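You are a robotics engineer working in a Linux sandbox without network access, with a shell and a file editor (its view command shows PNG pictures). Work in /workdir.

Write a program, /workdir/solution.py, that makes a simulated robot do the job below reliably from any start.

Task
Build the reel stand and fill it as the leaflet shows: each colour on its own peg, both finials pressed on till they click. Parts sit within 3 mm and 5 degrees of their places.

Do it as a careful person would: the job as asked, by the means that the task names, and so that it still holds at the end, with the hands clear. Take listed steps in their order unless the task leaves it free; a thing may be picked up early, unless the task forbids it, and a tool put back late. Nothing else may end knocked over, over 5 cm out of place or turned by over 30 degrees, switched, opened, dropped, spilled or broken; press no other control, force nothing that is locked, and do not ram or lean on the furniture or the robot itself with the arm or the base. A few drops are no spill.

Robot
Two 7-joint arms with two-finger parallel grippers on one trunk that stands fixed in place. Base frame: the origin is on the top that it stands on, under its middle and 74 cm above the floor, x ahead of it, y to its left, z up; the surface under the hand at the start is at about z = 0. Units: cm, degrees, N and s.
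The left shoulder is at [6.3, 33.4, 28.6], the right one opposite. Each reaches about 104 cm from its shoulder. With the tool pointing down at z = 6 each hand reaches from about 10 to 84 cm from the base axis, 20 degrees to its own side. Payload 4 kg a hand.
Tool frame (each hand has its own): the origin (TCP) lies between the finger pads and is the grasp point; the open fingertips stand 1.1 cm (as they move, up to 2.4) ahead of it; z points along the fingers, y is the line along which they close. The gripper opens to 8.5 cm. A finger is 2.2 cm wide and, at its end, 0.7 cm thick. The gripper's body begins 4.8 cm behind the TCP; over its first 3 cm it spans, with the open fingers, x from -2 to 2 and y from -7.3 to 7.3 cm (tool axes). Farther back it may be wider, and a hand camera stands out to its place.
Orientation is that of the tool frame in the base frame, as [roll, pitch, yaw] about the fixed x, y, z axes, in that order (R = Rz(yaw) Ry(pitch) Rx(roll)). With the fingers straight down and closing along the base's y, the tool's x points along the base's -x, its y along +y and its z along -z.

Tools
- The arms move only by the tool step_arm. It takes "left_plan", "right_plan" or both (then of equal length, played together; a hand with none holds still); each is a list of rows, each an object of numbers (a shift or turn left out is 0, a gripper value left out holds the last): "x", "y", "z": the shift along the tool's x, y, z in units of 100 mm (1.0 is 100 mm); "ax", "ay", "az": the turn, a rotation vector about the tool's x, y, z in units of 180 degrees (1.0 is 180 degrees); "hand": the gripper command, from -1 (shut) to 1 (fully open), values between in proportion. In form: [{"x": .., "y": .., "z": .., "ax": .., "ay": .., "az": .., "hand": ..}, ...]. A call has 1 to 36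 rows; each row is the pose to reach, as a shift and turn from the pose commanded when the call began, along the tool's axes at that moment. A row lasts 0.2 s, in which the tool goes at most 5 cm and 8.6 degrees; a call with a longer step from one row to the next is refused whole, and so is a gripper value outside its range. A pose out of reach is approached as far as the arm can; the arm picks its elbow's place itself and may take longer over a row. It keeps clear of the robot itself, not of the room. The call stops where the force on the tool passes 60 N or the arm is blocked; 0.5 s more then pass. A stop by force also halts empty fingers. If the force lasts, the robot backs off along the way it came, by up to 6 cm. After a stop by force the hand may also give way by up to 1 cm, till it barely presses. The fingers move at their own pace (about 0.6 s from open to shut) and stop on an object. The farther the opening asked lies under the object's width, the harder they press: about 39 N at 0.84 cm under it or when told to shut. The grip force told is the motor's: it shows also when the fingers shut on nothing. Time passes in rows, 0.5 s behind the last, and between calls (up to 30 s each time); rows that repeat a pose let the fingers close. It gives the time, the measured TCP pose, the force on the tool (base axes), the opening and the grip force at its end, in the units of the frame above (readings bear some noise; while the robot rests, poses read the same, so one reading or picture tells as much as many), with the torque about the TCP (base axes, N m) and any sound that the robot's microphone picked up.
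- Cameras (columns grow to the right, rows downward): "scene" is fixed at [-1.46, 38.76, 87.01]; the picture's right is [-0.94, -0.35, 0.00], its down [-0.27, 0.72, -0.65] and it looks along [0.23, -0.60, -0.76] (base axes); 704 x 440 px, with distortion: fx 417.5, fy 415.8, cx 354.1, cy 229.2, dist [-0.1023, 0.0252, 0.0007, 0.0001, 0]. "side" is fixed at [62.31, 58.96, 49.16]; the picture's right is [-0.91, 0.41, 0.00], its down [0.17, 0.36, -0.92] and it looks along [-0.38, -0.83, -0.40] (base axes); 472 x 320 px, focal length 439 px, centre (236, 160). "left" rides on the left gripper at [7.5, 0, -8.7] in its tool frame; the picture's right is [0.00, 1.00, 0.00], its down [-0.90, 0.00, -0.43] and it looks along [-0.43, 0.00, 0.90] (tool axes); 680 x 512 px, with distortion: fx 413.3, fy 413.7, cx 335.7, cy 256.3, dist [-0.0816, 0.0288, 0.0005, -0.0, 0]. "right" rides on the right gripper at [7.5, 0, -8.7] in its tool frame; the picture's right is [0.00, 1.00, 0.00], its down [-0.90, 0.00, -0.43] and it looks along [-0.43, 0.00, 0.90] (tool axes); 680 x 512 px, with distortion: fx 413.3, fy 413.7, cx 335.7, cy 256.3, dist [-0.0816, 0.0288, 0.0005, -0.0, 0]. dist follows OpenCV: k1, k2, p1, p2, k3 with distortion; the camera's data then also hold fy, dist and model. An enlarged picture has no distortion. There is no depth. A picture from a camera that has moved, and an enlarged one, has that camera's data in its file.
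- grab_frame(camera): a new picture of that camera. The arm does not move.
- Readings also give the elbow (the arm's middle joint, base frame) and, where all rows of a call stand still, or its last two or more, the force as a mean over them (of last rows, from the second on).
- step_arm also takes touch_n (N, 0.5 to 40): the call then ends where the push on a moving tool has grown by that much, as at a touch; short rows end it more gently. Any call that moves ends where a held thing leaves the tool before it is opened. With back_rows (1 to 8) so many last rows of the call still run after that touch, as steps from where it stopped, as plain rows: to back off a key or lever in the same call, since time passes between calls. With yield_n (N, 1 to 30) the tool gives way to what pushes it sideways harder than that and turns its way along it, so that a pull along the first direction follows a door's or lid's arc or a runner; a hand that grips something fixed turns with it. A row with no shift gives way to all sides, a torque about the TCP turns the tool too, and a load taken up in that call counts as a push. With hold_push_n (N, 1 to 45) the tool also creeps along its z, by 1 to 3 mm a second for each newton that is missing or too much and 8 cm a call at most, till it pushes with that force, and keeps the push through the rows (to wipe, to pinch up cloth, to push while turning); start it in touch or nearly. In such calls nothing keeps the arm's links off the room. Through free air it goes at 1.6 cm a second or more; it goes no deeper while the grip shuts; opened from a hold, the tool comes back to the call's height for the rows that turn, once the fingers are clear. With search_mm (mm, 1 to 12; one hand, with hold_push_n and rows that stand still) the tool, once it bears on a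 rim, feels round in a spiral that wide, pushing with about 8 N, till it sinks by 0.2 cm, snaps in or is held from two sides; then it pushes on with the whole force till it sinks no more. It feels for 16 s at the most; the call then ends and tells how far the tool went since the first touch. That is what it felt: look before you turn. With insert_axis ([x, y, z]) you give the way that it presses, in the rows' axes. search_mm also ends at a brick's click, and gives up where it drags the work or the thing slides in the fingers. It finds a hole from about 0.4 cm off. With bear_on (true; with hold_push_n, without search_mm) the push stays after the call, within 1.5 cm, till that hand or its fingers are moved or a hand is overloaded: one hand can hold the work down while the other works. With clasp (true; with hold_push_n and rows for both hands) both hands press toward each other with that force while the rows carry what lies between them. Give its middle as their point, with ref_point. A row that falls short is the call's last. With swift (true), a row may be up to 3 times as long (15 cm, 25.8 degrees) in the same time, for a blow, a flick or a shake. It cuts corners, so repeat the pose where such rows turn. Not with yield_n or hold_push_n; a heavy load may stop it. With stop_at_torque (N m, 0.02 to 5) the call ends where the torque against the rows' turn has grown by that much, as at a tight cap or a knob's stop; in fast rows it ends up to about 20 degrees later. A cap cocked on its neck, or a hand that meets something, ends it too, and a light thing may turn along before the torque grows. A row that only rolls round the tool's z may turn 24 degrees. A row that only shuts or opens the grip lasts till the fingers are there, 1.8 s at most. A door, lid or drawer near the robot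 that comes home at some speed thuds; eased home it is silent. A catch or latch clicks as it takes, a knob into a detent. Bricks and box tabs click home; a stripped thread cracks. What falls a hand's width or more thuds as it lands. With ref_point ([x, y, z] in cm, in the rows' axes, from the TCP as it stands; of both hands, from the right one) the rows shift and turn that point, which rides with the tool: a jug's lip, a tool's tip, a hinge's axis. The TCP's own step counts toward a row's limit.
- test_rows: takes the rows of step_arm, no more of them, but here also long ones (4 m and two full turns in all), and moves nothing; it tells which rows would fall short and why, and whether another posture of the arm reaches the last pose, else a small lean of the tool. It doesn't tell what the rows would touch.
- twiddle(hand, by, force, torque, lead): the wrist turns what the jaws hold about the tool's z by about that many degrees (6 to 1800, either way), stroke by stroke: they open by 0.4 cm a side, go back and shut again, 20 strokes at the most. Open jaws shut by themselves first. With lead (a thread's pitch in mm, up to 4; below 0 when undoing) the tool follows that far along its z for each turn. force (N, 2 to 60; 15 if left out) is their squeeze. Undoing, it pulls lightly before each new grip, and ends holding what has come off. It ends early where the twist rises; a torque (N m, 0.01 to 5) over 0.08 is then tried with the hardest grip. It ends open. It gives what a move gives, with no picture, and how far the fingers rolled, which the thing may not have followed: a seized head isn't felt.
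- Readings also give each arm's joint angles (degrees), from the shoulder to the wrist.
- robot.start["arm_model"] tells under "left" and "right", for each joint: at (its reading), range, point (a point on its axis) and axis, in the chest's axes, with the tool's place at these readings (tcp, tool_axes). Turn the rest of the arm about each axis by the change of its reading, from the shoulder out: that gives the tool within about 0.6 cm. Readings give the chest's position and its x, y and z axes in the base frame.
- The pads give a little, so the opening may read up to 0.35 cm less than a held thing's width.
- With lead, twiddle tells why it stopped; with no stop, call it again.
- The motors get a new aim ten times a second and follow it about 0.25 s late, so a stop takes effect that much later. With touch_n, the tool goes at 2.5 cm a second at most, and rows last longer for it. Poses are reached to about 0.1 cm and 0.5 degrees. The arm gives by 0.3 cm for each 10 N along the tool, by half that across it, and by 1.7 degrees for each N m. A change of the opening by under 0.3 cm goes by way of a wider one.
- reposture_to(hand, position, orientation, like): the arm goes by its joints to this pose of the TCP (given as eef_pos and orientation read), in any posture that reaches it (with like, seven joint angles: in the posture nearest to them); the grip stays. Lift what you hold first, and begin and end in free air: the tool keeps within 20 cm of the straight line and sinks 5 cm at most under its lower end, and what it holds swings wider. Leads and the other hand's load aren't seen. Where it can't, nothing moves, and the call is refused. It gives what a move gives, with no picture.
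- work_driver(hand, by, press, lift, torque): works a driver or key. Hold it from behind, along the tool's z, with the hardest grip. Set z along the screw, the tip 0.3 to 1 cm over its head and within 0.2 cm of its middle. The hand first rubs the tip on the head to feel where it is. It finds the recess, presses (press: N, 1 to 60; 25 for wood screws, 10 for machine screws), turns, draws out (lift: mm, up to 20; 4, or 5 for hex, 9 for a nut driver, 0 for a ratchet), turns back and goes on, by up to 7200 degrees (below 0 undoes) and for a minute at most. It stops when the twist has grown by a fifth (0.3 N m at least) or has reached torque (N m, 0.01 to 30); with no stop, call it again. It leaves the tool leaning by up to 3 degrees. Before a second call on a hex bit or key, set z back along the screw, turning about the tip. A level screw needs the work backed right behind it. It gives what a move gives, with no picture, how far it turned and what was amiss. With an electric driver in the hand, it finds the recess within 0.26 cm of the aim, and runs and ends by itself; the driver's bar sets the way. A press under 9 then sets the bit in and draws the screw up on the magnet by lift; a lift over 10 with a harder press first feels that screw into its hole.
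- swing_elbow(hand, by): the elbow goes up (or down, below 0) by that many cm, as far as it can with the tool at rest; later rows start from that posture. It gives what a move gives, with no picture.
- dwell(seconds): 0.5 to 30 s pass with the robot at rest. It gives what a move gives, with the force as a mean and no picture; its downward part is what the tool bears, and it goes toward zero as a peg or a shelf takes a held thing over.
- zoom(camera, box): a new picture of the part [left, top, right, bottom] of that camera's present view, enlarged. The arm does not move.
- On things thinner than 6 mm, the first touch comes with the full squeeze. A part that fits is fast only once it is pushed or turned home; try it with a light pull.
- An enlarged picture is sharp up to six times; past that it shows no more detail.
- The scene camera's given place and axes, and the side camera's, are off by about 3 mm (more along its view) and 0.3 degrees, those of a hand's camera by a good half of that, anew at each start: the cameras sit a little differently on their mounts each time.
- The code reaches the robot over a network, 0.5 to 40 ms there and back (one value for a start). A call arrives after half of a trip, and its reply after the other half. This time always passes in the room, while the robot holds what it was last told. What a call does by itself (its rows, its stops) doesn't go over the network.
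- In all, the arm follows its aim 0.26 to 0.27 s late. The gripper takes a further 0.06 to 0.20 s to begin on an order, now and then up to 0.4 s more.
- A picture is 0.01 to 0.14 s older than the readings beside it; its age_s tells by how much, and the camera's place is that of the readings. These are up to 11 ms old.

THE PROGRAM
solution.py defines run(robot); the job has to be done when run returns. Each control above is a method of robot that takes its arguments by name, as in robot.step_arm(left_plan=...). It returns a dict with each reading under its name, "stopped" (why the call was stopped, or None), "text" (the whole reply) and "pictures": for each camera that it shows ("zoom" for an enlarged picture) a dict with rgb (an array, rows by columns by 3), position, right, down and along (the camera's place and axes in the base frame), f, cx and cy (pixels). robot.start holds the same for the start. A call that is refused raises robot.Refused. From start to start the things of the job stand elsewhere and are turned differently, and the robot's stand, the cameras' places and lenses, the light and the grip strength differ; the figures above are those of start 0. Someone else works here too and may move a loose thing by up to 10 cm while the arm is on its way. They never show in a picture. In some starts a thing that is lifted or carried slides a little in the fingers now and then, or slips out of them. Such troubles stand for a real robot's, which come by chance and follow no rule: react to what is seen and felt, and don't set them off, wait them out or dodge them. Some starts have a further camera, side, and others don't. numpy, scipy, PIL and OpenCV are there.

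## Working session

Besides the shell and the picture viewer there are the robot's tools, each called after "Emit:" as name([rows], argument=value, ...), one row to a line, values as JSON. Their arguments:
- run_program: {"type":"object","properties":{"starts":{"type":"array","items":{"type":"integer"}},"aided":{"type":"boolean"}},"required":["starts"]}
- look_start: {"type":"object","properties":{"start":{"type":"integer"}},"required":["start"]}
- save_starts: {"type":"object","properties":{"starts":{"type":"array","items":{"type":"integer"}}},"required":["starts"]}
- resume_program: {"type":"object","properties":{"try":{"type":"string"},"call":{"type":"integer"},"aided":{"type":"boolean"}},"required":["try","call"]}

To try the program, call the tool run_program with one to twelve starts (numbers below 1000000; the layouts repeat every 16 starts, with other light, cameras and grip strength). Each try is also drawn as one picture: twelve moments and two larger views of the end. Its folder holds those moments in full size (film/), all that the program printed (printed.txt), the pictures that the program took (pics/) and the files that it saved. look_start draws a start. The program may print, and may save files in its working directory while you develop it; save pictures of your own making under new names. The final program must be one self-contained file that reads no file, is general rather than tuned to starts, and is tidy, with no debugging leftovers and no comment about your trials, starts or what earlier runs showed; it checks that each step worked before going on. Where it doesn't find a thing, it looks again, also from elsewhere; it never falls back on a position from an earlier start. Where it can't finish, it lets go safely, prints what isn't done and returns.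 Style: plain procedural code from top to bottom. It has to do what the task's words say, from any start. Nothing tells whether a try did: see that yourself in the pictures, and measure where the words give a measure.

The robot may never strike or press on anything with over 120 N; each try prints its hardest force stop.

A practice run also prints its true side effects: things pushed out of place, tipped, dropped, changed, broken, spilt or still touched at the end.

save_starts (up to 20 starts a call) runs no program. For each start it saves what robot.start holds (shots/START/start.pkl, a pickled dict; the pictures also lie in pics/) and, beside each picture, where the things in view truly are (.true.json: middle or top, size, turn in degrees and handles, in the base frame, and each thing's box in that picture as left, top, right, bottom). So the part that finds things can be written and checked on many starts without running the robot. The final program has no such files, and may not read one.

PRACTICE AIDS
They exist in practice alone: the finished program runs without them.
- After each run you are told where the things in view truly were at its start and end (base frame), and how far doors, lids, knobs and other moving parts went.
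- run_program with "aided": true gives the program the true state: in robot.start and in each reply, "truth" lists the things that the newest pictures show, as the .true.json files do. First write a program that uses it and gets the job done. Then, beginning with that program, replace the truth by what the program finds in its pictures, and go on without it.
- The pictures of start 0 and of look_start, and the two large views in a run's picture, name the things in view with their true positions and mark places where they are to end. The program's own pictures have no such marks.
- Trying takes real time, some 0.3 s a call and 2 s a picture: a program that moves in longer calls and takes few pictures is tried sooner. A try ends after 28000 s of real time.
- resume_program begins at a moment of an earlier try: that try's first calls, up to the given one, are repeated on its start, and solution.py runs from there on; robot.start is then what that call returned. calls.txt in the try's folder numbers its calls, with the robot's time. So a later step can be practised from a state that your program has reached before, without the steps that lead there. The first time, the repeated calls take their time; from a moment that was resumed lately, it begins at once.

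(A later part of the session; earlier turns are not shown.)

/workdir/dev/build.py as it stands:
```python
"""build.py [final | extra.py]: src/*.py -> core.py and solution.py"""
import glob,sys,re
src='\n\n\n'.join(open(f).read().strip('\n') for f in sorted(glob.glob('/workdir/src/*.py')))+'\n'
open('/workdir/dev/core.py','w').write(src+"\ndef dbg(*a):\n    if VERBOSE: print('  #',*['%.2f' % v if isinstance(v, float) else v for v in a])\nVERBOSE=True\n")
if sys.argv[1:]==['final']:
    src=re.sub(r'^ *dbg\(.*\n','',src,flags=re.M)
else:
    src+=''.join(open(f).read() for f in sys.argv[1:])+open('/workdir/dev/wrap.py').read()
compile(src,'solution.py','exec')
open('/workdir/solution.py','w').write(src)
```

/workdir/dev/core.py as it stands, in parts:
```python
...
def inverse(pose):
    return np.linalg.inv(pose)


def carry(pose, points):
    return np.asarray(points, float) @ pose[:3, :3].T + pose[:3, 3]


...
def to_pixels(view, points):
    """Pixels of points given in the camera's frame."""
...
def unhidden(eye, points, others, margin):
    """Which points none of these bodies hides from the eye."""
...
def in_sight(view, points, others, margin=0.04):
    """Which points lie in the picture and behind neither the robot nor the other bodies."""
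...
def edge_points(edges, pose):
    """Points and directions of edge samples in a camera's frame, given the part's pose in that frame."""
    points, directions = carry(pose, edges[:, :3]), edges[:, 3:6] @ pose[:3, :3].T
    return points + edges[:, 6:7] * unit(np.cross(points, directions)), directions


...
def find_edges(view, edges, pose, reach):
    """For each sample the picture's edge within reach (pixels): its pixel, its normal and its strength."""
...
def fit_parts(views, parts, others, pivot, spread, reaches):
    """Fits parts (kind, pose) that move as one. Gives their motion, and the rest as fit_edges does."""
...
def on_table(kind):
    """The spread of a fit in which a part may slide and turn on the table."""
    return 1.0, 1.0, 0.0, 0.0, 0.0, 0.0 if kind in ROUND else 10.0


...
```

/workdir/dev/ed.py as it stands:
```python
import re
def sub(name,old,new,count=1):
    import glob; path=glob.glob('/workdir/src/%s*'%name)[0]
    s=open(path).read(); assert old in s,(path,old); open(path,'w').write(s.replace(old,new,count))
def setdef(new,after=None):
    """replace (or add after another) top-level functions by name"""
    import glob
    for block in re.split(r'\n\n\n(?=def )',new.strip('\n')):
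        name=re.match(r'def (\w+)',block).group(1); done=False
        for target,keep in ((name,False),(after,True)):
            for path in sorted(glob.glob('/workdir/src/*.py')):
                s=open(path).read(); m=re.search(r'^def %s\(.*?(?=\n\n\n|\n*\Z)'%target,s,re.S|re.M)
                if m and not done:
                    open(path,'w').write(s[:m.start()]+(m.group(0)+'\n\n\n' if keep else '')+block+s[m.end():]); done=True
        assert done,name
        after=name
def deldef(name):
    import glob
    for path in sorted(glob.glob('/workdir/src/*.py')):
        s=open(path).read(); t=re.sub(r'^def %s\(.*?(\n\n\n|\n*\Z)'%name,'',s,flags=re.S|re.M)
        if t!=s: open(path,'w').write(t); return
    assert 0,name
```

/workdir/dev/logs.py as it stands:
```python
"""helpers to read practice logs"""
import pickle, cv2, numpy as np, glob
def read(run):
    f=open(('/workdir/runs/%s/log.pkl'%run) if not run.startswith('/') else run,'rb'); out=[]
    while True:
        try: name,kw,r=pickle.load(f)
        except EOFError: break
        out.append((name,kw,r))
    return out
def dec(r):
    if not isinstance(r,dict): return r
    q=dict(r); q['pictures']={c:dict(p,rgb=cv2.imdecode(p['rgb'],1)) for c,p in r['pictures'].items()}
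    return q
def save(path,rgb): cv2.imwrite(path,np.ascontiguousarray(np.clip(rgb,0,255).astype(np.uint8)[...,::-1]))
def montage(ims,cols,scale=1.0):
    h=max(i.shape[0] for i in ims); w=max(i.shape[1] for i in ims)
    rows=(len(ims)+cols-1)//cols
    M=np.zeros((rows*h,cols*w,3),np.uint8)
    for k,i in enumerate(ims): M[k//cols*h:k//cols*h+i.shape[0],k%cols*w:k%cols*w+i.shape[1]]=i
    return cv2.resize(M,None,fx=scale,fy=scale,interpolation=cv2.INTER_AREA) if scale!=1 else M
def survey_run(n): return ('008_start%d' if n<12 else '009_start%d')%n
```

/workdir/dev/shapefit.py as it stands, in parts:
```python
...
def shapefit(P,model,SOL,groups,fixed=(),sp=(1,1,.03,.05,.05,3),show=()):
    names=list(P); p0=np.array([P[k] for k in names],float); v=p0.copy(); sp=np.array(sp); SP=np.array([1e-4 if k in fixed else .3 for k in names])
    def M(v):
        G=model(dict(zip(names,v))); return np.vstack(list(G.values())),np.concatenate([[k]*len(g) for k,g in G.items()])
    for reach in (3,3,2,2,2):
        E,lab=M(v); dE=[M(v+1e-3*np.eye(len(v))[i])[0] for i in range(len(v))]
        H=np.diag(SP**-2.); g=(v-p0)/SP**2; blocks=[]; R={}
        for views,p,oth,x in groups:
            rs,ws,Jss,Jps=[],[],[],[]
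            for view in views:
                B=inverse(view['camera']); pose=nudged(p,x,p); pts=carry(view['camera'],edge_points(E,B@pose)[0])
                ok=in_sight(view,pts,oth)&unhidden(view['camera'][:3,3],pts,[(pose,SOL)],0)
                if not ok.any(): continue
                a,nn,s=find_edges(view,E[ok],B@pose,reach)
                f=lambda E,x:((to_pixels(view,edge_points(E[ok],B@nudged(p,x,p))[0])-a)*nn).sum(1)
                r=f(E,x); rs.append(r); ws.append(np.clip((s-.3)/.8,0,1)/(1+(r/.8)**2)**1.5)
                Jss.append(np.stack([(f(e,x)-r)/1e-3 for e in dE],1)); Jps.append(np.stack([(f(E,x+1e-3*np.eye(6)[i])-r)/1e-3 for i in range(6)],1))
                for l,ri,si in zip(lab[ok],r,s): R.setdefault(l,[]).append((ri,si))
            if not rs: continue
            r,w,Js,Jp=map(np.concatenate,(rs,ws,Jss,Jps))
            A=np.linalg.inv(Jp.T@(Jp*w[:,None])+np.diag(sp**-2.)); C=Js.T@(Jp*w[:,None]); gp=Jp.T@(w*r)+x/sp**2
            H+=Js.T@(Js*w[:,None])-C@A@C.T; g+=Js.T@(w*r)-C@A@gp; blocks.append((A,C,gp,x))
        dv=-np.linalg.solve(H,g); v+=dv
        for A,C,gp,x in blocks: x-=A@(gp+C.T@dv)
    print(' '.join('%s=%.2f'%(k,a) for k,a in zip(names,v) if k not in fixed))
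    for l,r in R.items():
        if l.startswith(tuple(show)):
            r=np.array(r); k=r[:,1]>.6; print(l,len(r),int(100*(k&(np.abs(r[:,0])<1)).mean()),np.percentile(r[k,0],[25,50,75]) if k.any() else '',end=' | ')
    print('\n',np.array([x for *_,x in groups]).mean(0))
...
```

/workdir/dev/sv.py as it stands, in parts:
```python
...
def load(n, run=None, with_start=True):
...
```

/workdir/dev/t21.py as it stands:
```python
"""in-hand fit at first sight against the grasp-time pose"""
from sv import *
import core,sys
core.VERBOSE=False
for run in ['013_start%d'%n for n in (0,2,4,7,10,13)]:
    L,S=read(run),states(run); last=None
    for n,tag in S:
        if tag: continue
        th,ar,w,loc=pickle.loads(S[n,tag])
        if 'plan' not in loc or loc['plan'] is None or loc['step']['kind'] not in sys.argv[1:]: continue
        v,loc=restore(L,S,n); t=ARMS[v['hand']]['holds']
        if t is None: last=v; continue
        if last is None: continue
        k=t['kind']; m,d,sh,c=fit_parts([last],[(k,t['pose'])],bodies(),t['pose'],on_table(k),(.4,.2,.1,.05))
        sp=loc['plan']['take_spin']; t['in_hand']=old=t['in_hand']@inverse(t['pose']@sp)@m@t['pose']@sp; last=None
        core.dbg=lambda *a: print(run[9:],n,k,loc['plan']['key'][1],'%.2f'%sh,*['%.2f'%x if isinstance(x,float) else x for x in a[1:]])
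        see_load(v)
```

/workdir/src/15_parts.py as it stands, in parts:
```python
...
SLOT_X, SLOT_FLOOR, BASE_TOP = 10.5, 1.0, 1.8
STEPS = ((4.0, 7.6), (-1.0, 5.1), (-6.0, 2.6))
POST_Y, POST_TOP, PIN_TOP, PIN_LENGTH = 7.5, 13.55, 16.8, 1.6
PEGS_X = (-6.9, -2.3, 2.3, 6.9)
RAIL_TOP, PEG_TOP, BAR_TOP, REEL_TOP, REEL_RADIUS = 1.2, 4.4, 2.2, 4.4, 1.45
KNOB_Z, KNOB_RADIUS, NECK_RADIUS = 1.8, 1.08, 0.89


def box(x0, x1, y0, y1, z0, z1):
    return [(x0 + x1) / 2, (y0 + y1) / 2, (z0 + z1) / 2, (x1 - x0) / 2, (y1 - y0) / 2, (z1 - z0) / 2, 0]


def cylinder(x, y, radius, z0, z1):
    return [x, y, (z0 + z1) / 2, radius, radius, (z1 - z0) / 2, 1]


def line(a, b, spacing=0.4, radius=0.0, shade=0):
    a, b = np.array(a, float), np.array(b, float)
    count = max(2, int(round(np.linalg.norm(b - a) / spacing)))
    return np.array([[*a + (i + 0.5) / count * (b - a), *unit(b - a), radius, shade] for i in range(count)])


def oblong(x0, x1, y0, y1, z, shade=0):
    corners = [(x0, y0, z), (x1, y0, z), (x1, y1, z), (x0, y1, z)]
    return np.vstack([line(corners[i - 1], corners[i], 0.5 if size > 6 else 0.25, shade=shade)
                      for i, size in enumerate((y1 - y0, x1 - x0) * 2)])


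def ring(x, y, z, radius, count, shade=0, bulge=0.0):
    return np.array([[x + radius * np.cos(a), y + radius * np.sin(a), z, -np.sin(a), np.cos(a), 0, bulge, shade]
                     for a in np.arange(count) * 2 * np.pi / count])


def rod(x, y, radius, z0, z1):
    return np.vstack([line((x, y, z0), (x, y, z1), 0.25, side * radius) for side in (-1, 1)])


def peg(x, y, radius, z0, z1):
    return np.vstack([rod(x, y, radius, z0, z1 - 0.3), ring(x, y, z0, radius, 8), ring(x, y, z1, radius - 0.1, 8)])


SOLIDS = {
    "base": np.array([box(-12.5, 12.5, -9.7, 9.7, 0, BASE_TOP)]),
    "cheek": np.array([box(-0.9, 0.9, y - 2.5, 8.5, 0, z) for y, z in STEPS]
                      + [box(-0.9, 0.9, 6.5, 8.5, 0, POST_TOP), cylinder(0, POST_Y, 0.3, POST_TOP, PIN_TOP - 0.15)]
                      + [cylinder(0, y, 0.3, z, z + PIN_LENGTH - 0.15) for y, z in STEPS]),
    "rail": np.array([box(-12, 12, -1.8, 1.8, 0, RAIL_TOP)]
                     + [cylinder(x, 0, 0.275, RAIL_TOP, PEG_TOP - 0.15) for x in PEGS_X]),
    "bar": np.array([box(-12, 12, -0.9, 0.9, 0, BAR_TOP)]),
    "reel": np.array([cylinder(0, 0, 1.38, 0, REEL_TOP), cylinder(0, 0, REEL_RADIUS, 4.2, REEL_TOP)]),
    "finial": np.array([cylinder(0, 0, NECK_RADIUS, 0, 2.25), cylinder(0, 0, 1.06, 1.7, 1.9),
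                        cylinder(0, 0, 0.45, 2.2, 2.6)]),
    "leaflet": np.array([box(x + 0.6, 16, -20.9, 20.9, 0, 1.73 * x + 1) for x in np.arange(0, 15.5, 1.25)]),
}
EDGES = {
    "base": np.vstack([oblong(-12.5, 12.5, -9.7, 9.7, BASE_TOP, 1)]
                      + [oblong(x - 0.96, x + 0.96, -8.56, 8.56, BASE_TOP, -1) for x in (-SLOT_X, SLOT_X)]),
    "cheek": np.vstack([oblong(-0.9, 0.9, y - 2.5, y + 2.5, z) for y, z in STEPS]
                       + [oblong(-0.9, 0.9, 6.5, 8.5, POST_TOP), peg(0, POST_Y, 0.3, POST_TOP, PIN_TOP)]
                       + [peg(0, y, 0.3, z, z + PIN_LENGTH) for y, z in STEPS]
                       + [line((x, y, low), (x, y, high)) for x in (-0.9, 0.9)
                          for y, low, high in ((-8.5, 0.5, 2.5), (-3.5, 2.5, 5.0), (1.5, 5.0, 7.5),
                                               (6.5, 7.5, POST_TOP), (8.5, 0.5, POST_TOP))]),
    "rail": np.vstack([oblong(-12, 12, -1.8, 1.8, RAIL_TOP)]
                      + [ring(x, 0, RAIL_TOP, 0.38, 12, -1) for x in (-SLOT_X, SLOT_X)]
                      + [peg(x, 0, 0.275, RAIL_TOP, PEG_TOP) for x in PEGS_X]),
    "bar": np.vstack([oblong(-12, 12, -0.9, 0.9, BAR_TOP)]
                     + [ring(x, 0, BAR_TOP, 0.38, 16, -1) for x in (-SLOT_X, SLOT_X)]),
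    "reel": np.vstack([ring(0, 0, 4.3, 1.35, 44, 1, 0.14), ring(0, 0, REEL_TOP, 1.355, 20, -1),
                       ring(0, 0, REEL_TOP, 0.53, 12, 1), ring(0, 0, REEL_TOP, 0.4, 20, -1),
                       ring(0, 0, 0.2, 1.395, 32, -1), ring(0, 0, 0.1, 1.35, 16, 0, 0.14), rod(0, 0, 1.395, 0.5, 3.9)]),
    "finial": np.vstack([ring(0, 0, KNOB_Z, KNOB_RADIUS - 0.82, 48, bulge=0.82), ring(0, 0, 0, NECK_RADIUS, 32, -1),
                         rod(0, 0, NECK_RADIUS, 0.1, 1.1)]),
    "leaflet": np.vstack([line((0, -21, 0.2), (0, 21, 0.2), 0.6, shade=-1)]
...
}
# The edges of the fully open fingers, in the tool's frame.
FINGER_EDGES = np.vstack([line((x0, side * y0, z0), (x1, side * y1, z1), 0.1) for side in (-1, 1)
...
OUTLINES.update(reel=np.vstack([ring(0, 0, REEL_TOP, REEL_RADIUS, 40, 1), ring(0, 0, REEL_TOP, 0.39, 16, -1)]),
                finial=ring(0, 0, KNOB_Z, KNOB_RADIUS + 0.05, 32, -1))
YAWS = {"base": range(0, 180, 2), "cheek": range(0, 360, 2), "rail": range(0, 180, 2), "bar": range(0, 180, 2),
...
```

View /workdir/view/p.png

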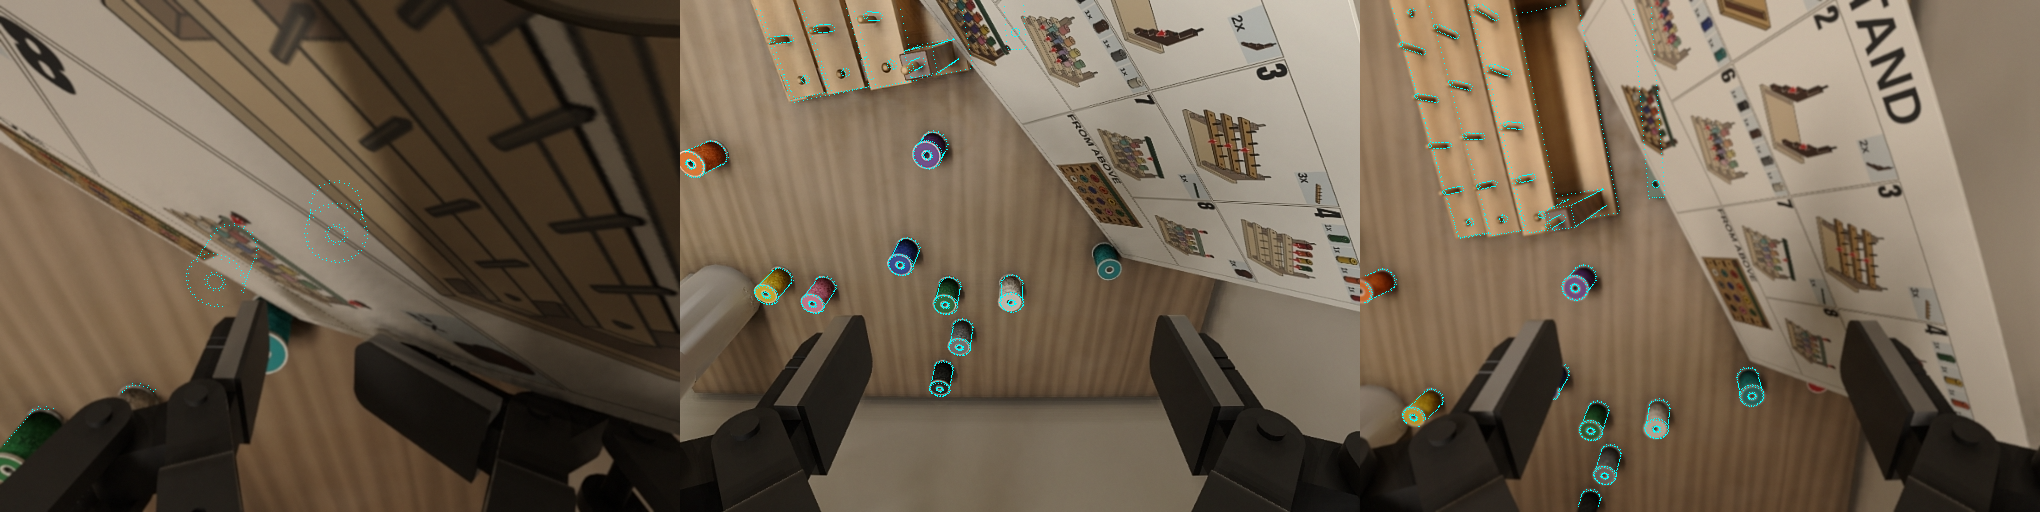

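```bash
cd /workdir/dev && python3 - <<'E'
from logs import *
D=[]
for run in ['013_start0','013_start7','012_start0','003_start0','004_start3','005_start3','006_start3','008_start1']:
    try: L=read(run)
    except Exception: continue
    prev=None
    for nm,kw,r in L:
        if isinstance(r,dict) and 'left_eef_pos' in r:
            if nm=='reposture_to' and prev[0]!='dwell':
                h=kw['hand']; p=prev[1]; D.append((np.abs(np.array(r[h+'_joint angles'])-p[h+'_joint angles']).max(),np.linalg.norm(np.array(r[h+'_eef_pos'])-p[h+'_eef_pos']),r['time']-p['time']))
            prev=(nm,r)
        elif nm=='reposture_to': print(run,r)
D=np.array(D)
for a,b in((0,1),(1,3),(3,8),(8,14),(14,20),(20,40),(40,80),(80,400)):
    k=(D[:,0]>=a)&(D[:,0]<b)
    if k.any(): print(a,b,k.sum(),np.median(D[k],0).round(2))
E
```

```text
0 1 200 [0.5  0.27 0.8 ]
1 3 75 [1.2  0.46 0.8 ]
3 8 43 [5.8  0.03 1.  ]
8 14 101 [11.3   0.04  1.3 ]
14 20 52 [14.9   0.12  1.4 ]
```

```bash
cd /workdir/dev && python3 - <<'E'
import re
p='/workdir/src/15_parts.py'; s=open(p).read()
a=s.index('def rod(')
s=s[:a]+'''def rod(x, y, radius, z0, z1):
    return np.vstack([line((x, y, z0), (x, y, z1), 0.25, side * radius) for side in (-1, 1)])


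def peg(x, y, radius, z0, z1):
    return np.vstack([rod(x, y, radius, z0, z1 - 0.2), ring(x, y, z0, radius, 8), ring(x, y, z1, radius - 0.1, 8)])


def ball(z, radius, count):
    slopes, angles = np.linspace(-0.95, 0.95, count), 2.39996 * np.arange(count)
    return np.array([[0, 0, z, np.sqrt(1 - s * s) * np.cos(a), np.sqrt(1 - s * s) * np.sin(a), s, radius, 0]
                     for s, a in zip(slopes, angles)])


def both_faces(edges, top):
    """These edges of a part, and their like on its underside."""
    return np.vstack([edges, edges * [1, 1, -1, 1, 1, 1, 1, -1] + [0, 0, top, 0, 0, 0, 0, 0]])


def slat(half, top):
    face = [oblong(-11.99, 11.99, -half, half, top)] + [ring(x, 0, top, 0.365, 12, -1) for x in (-SLOT_X, SLOT_X)]
    return np.vstack([both_faces(np.vstack(face), top)]
                     + [line((x, y, 0), (x, y, top)) for x in (-11.99, 11.99) for y in (-half, half)])


SOLIDS = {
    "base": np.array([box(-12.5, 12.5, -9.7, 9.7, 0, BASE_TOP)]),
    "leaflet": np.array([box(x + 0.6, 16, -20.9, 20.9, 0, 1.73 * x + 1) for x in np.arange(0, 15.5, 1.25)]),
    "cheek": np.array([box(-0.885, 0.885, y - 2.5, 8.5, 0, z) for y, z in STEPS]
                      + [box(-0.885, 0.885, 6.5, 8.5, 0, POST_TOP), cylinder(0, POST_Y, 0.3, POST_TOP, PIN_TOP - 0.15)]
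                      + [cylinder(0, y, 0.3, z, z + PIN_LENGTH - 0.15) for y, z in STEPS]),
    "rail": np.array([box(-12, 12, -1.8, 1.8, 0, RAIL_TOP)]
                     + [cylinder(x, 0, 0.275, RAIL_TOP, PEG_TOP - 0.15) for x in PEGS_X]),
    "bar": np.array([box(-12, 12, -0.9, 0.9, 0, BAR_TOP)]),
    "reel": np.array([cylinder(0, 0, 1.37, 0, REEL_TOP)] + [cylinder(0, 0, 1.43, z, z + 0.22) for z in (0, REEL_TOP - 0.22)]),
    "finial": np.array([cylinder(0, 0, 0.89, 0, 2.4), cylinder(0, 0, 1.06, 1.55, 2.05), cylinder(0, 0, 0.5, 2.3, 2.77)]),
}
PROFILE = ([(8.5, 0), (-8.5, 0)] + [(y + end, z) for y, z in STEPS[::-1] for end in (-2.5, 2.5)]
           + [(6.5, POST_TOP), (8.5, POST_TOP)])
EDGES = {
    "base": np.vstack([oblong(-12.47, 12.47, -9.67, 9.67, BASE_TOP, 1)]
                      + [oblong(x - 0.98, x + 0.98, -8.57, 8.57, BASE_TOP, -1) for x in (-SLOT_X, SLOT_X)]),
    "leaflet": np.vstack([line((0, -21, 0.2), (0, 21, 0.2), 0.6, shade=-1)]
                         + [line((0, y, 0.2), (9, y, 15.8), 0.8) for y in (-21, 21)]),
    "cheek": np.vstack([line((x, *PROFILE[i - 1]), (x, *PROFILE[i])) for i in range(10) for x in (-0.875, 0.875)]
                       + [line((-0.8, *PROFILE[i]), (0.8, *PROFILE[i]), 0.25) for i in (0, 1, 2, 4, 6, 8, 9)]
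                       + [peg(0, y, 0.3, z, z + PIN_LENGTH) for y, z in STEPS] + [peg(0, POST_Y, 0.3, POST_TOP, PIN_TOP)]),
    "rail": np.vstack([slat(1.79, RAIL_TOP)] + [peg(x, 0, 0.275, RAIL_TOP, PEG_TOP) for x in PEGS_X]),
    "bar": slat(0.89, BAR_TOP),
    "reel": np.vstack([ring(0, 0, z, 1.29, 40, 1, 0.17) for z in (0.1, REEL_TOP - 0.1)] + [rod(0, 0, 1.375, 0.5, 3.9)]
                      + [both_faces(ring(0, 0, z, radius, count, shade), REEL_TOP) for z, radius, count, shade in
                         ((REEL_TOP, 1.33, 20, -1), (REEL_TOP, 0.515, 12, 1), (REEL_TOP, 0.37, 16, -1), (0.33, 1.38, 28, -1))]),
    "finial": np.vstack([ball(1.8, 1.09, 60), ring(0, 0, 0, 0.89, 32), rod(0, 0, 0.9, 0.1, 1.1)]),
}
'''+s[s.index('# The edges of the fully open fingers'):]
s=s.replace('KNOB_Z, KNOB_RADIUS, NECK_RADIUS = 1.8, 1.08, 0.89\n','').replace('KNOB_Z, KNOB_RADIUS + 0.05','1.8, 1.13')
open(p,'w').write(s)
from ed import *
setdef('''
def facing(edges, eye):
    """The edge samples with those of rounded rims turned to face this eye, given in the part's frame."""
    below = (edges[:, 6] != 0) & (edges[:, 5] == 0) & (edges[:, 2] > eye[2])
    return np.where(below[:, None], edges * [1, 1, 1, -1, -1, -1, 1, 1], edges)


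def shown_edges(view, kind, pose, others):
    """The edge samples of a part that this view should show."""
    eye = view["camera"][:3, 3]
    edges = facing(EDGES[kind], carry(inverse(pose), eye))
    points = carry(view["camera"], edge_points(edges, inverse(view["camera"]) @ pose)[0])
    return edges[in_sight(view, points, others) & unhidden(eye, points, [(pose, SOLIDS[kind])], -0.015)]
''',after='edge_points')
E
python3 build.py; python3 t21.py cheek finial | cut -c1-100
```

```text
0 73 cheek 9 0.82 [-0.04 -0.08 -0.02] [ 0.08 -0.5  -0.34] [0.02 0.03 0.22] 0.90 172 0
0 106 cheek 1 0.86 [-0.03  0.01 -0.09] [ 0.17 -0.79  0.3 ] [0.01 0.02 0.2 ] 0.92 116 0
2 104 cheek 0 0.73 [-0.03 -0.05 -0.09] [ 0.16 -0.32 -0.07] [0.01 0.03 0.32] 0.94 110 0
2 132 cheek 0 0.77 [ 0.04 -0.06 -0.02] [ 0.11  0.84 -0.2 ] [0.01 0.03 0.29] 0.91 115 0
4 64 cheek 5 0.87 [ 0.11  0.01 -0.03] [-0.02  1.27 -0.02] [0.01 0.01 0.26] 0.93 127 0
4 112 cheek 22 0.89 [-0.39 -0.05  0.47] [-0.11 -2.96 -0.42] [0.01 0.02 0.29] 0.92 144 0
7 108 cheek 4 0.78 [ 0.08 -0.05  0.08] [ 0.    1.13 -0.33] [0.01 0.01 0.22] 0.86 113 0
7 161 cheek 5 0.81 [ 0.06 -0.06 -0.14] [-0.06  0.98 -0.53] [0.01 0.01 0.3 ] 0.87 129 0
10 66 cheek 0 0.84 [ 0.01 -0.01  0.02] [-0.05  1.15 -0.14] [0.01 0.03 0.29] 0.97 110 0
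10 94 cheek 0 0.79 [-0.03  0.   -0.04] [-0.14 -0.07 -0.2 ] [0.01 0.03 0.29] 0.95 110 0
13 73 cheek 0 0.86 [ 0.14 -0.04  0.04] [ 0.08  3.17 -0.17] [0.01 0.02 0.16] 0.93 126 0
13 102 cheek 0 0.81 [0.05 0.02 0.01] [-0.01  1.17 -0.12] [0.01 0.03 0.28] 0.96 110 0
13 630 finial 0 0.90 [-0.07 -0.04  0.21] [-0.06  0.08  0.15] [0.02 0.03 0.2 ] 0.98 62 0
13 660 finial 0 0.91 [-0.07 -0.    0.08] [ 0.13 -0.23 -0.04] [0.02 0.03 0.2 ] 0.96 68 0
```

```bash
cd /workdir/dev && cat >> sv.py <<'E'
def draw_hits(view,kind,pose,others,scale=2.5,gain=3,gamma=.7,pad=14):
    e=shown_edges(view,kind,pose,others); P=inverse(view['camera'])@pose; pt=edge_points(e,P)[0]; px=to_pixels(view,pt); a,nn,st=find_edges(view,e,P,2.5)
    im=cv2.resize((255*(view['rgb']/255.)**gamma).astype(np.uint8),None,fx=scale,fy=scale,interpolation=cv2.INTER_CUBIC)
    for p,q,s in zip(px,a,st):
        A=tuple(np.round((p+.5)*scale-.5).astype(int).tolist()); B=tuple(np.round((p+gain*(q-p)+.5)*scale-.5).astype(int).tolist())
        if s<.5: cv2.circle(im,A,2,(0,0,255),-1)
        else: cv2.line(im,A,B,(0,255,0) if np.linalg.norm(p-q)<1 else (255,0,0),1); cv2.circle(im,A,1,(255,255,0),-1)
    lo=np.maximum((px.min(0)-pad)*scale,0).astype(int); hi=((px.max(0)+pad)*scale).astype(int)
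    return im[lo[1]:hi[1],lo[0]:hi[0]]
def row(ims):
    h=max(i.shape[0] for i in ims); return np.hstack([np.pad(i,((0,h-i.shape[0]),(0,4),(0,0))) for i in ims])
E
cat > t18.py <<'E'
from sv import *
ims=[]
for run,n,key,last,v,pose,ih,oth in pickle.load(open('/tmp/inhand.pkl','rb')):
    if (run[9:],n) in(('2',104),('7',161),('10',66)):
        m,d,sh,c=fit_parts([last],[('cheek',pose)],oth,pose,on_table('cheek'),(.4,.2,.1,.05)); ims.append(draw_hits(last,'cheek',m@pose,oth,2.2)); ims.append(draw_hits(v,'cheek',v['tool']@ih@inverse(pose)@m@pose,[],2.2))
save('/workdir/view/p.png',row(ims))
E
python3 t18.py
```

```text
(no output)
```

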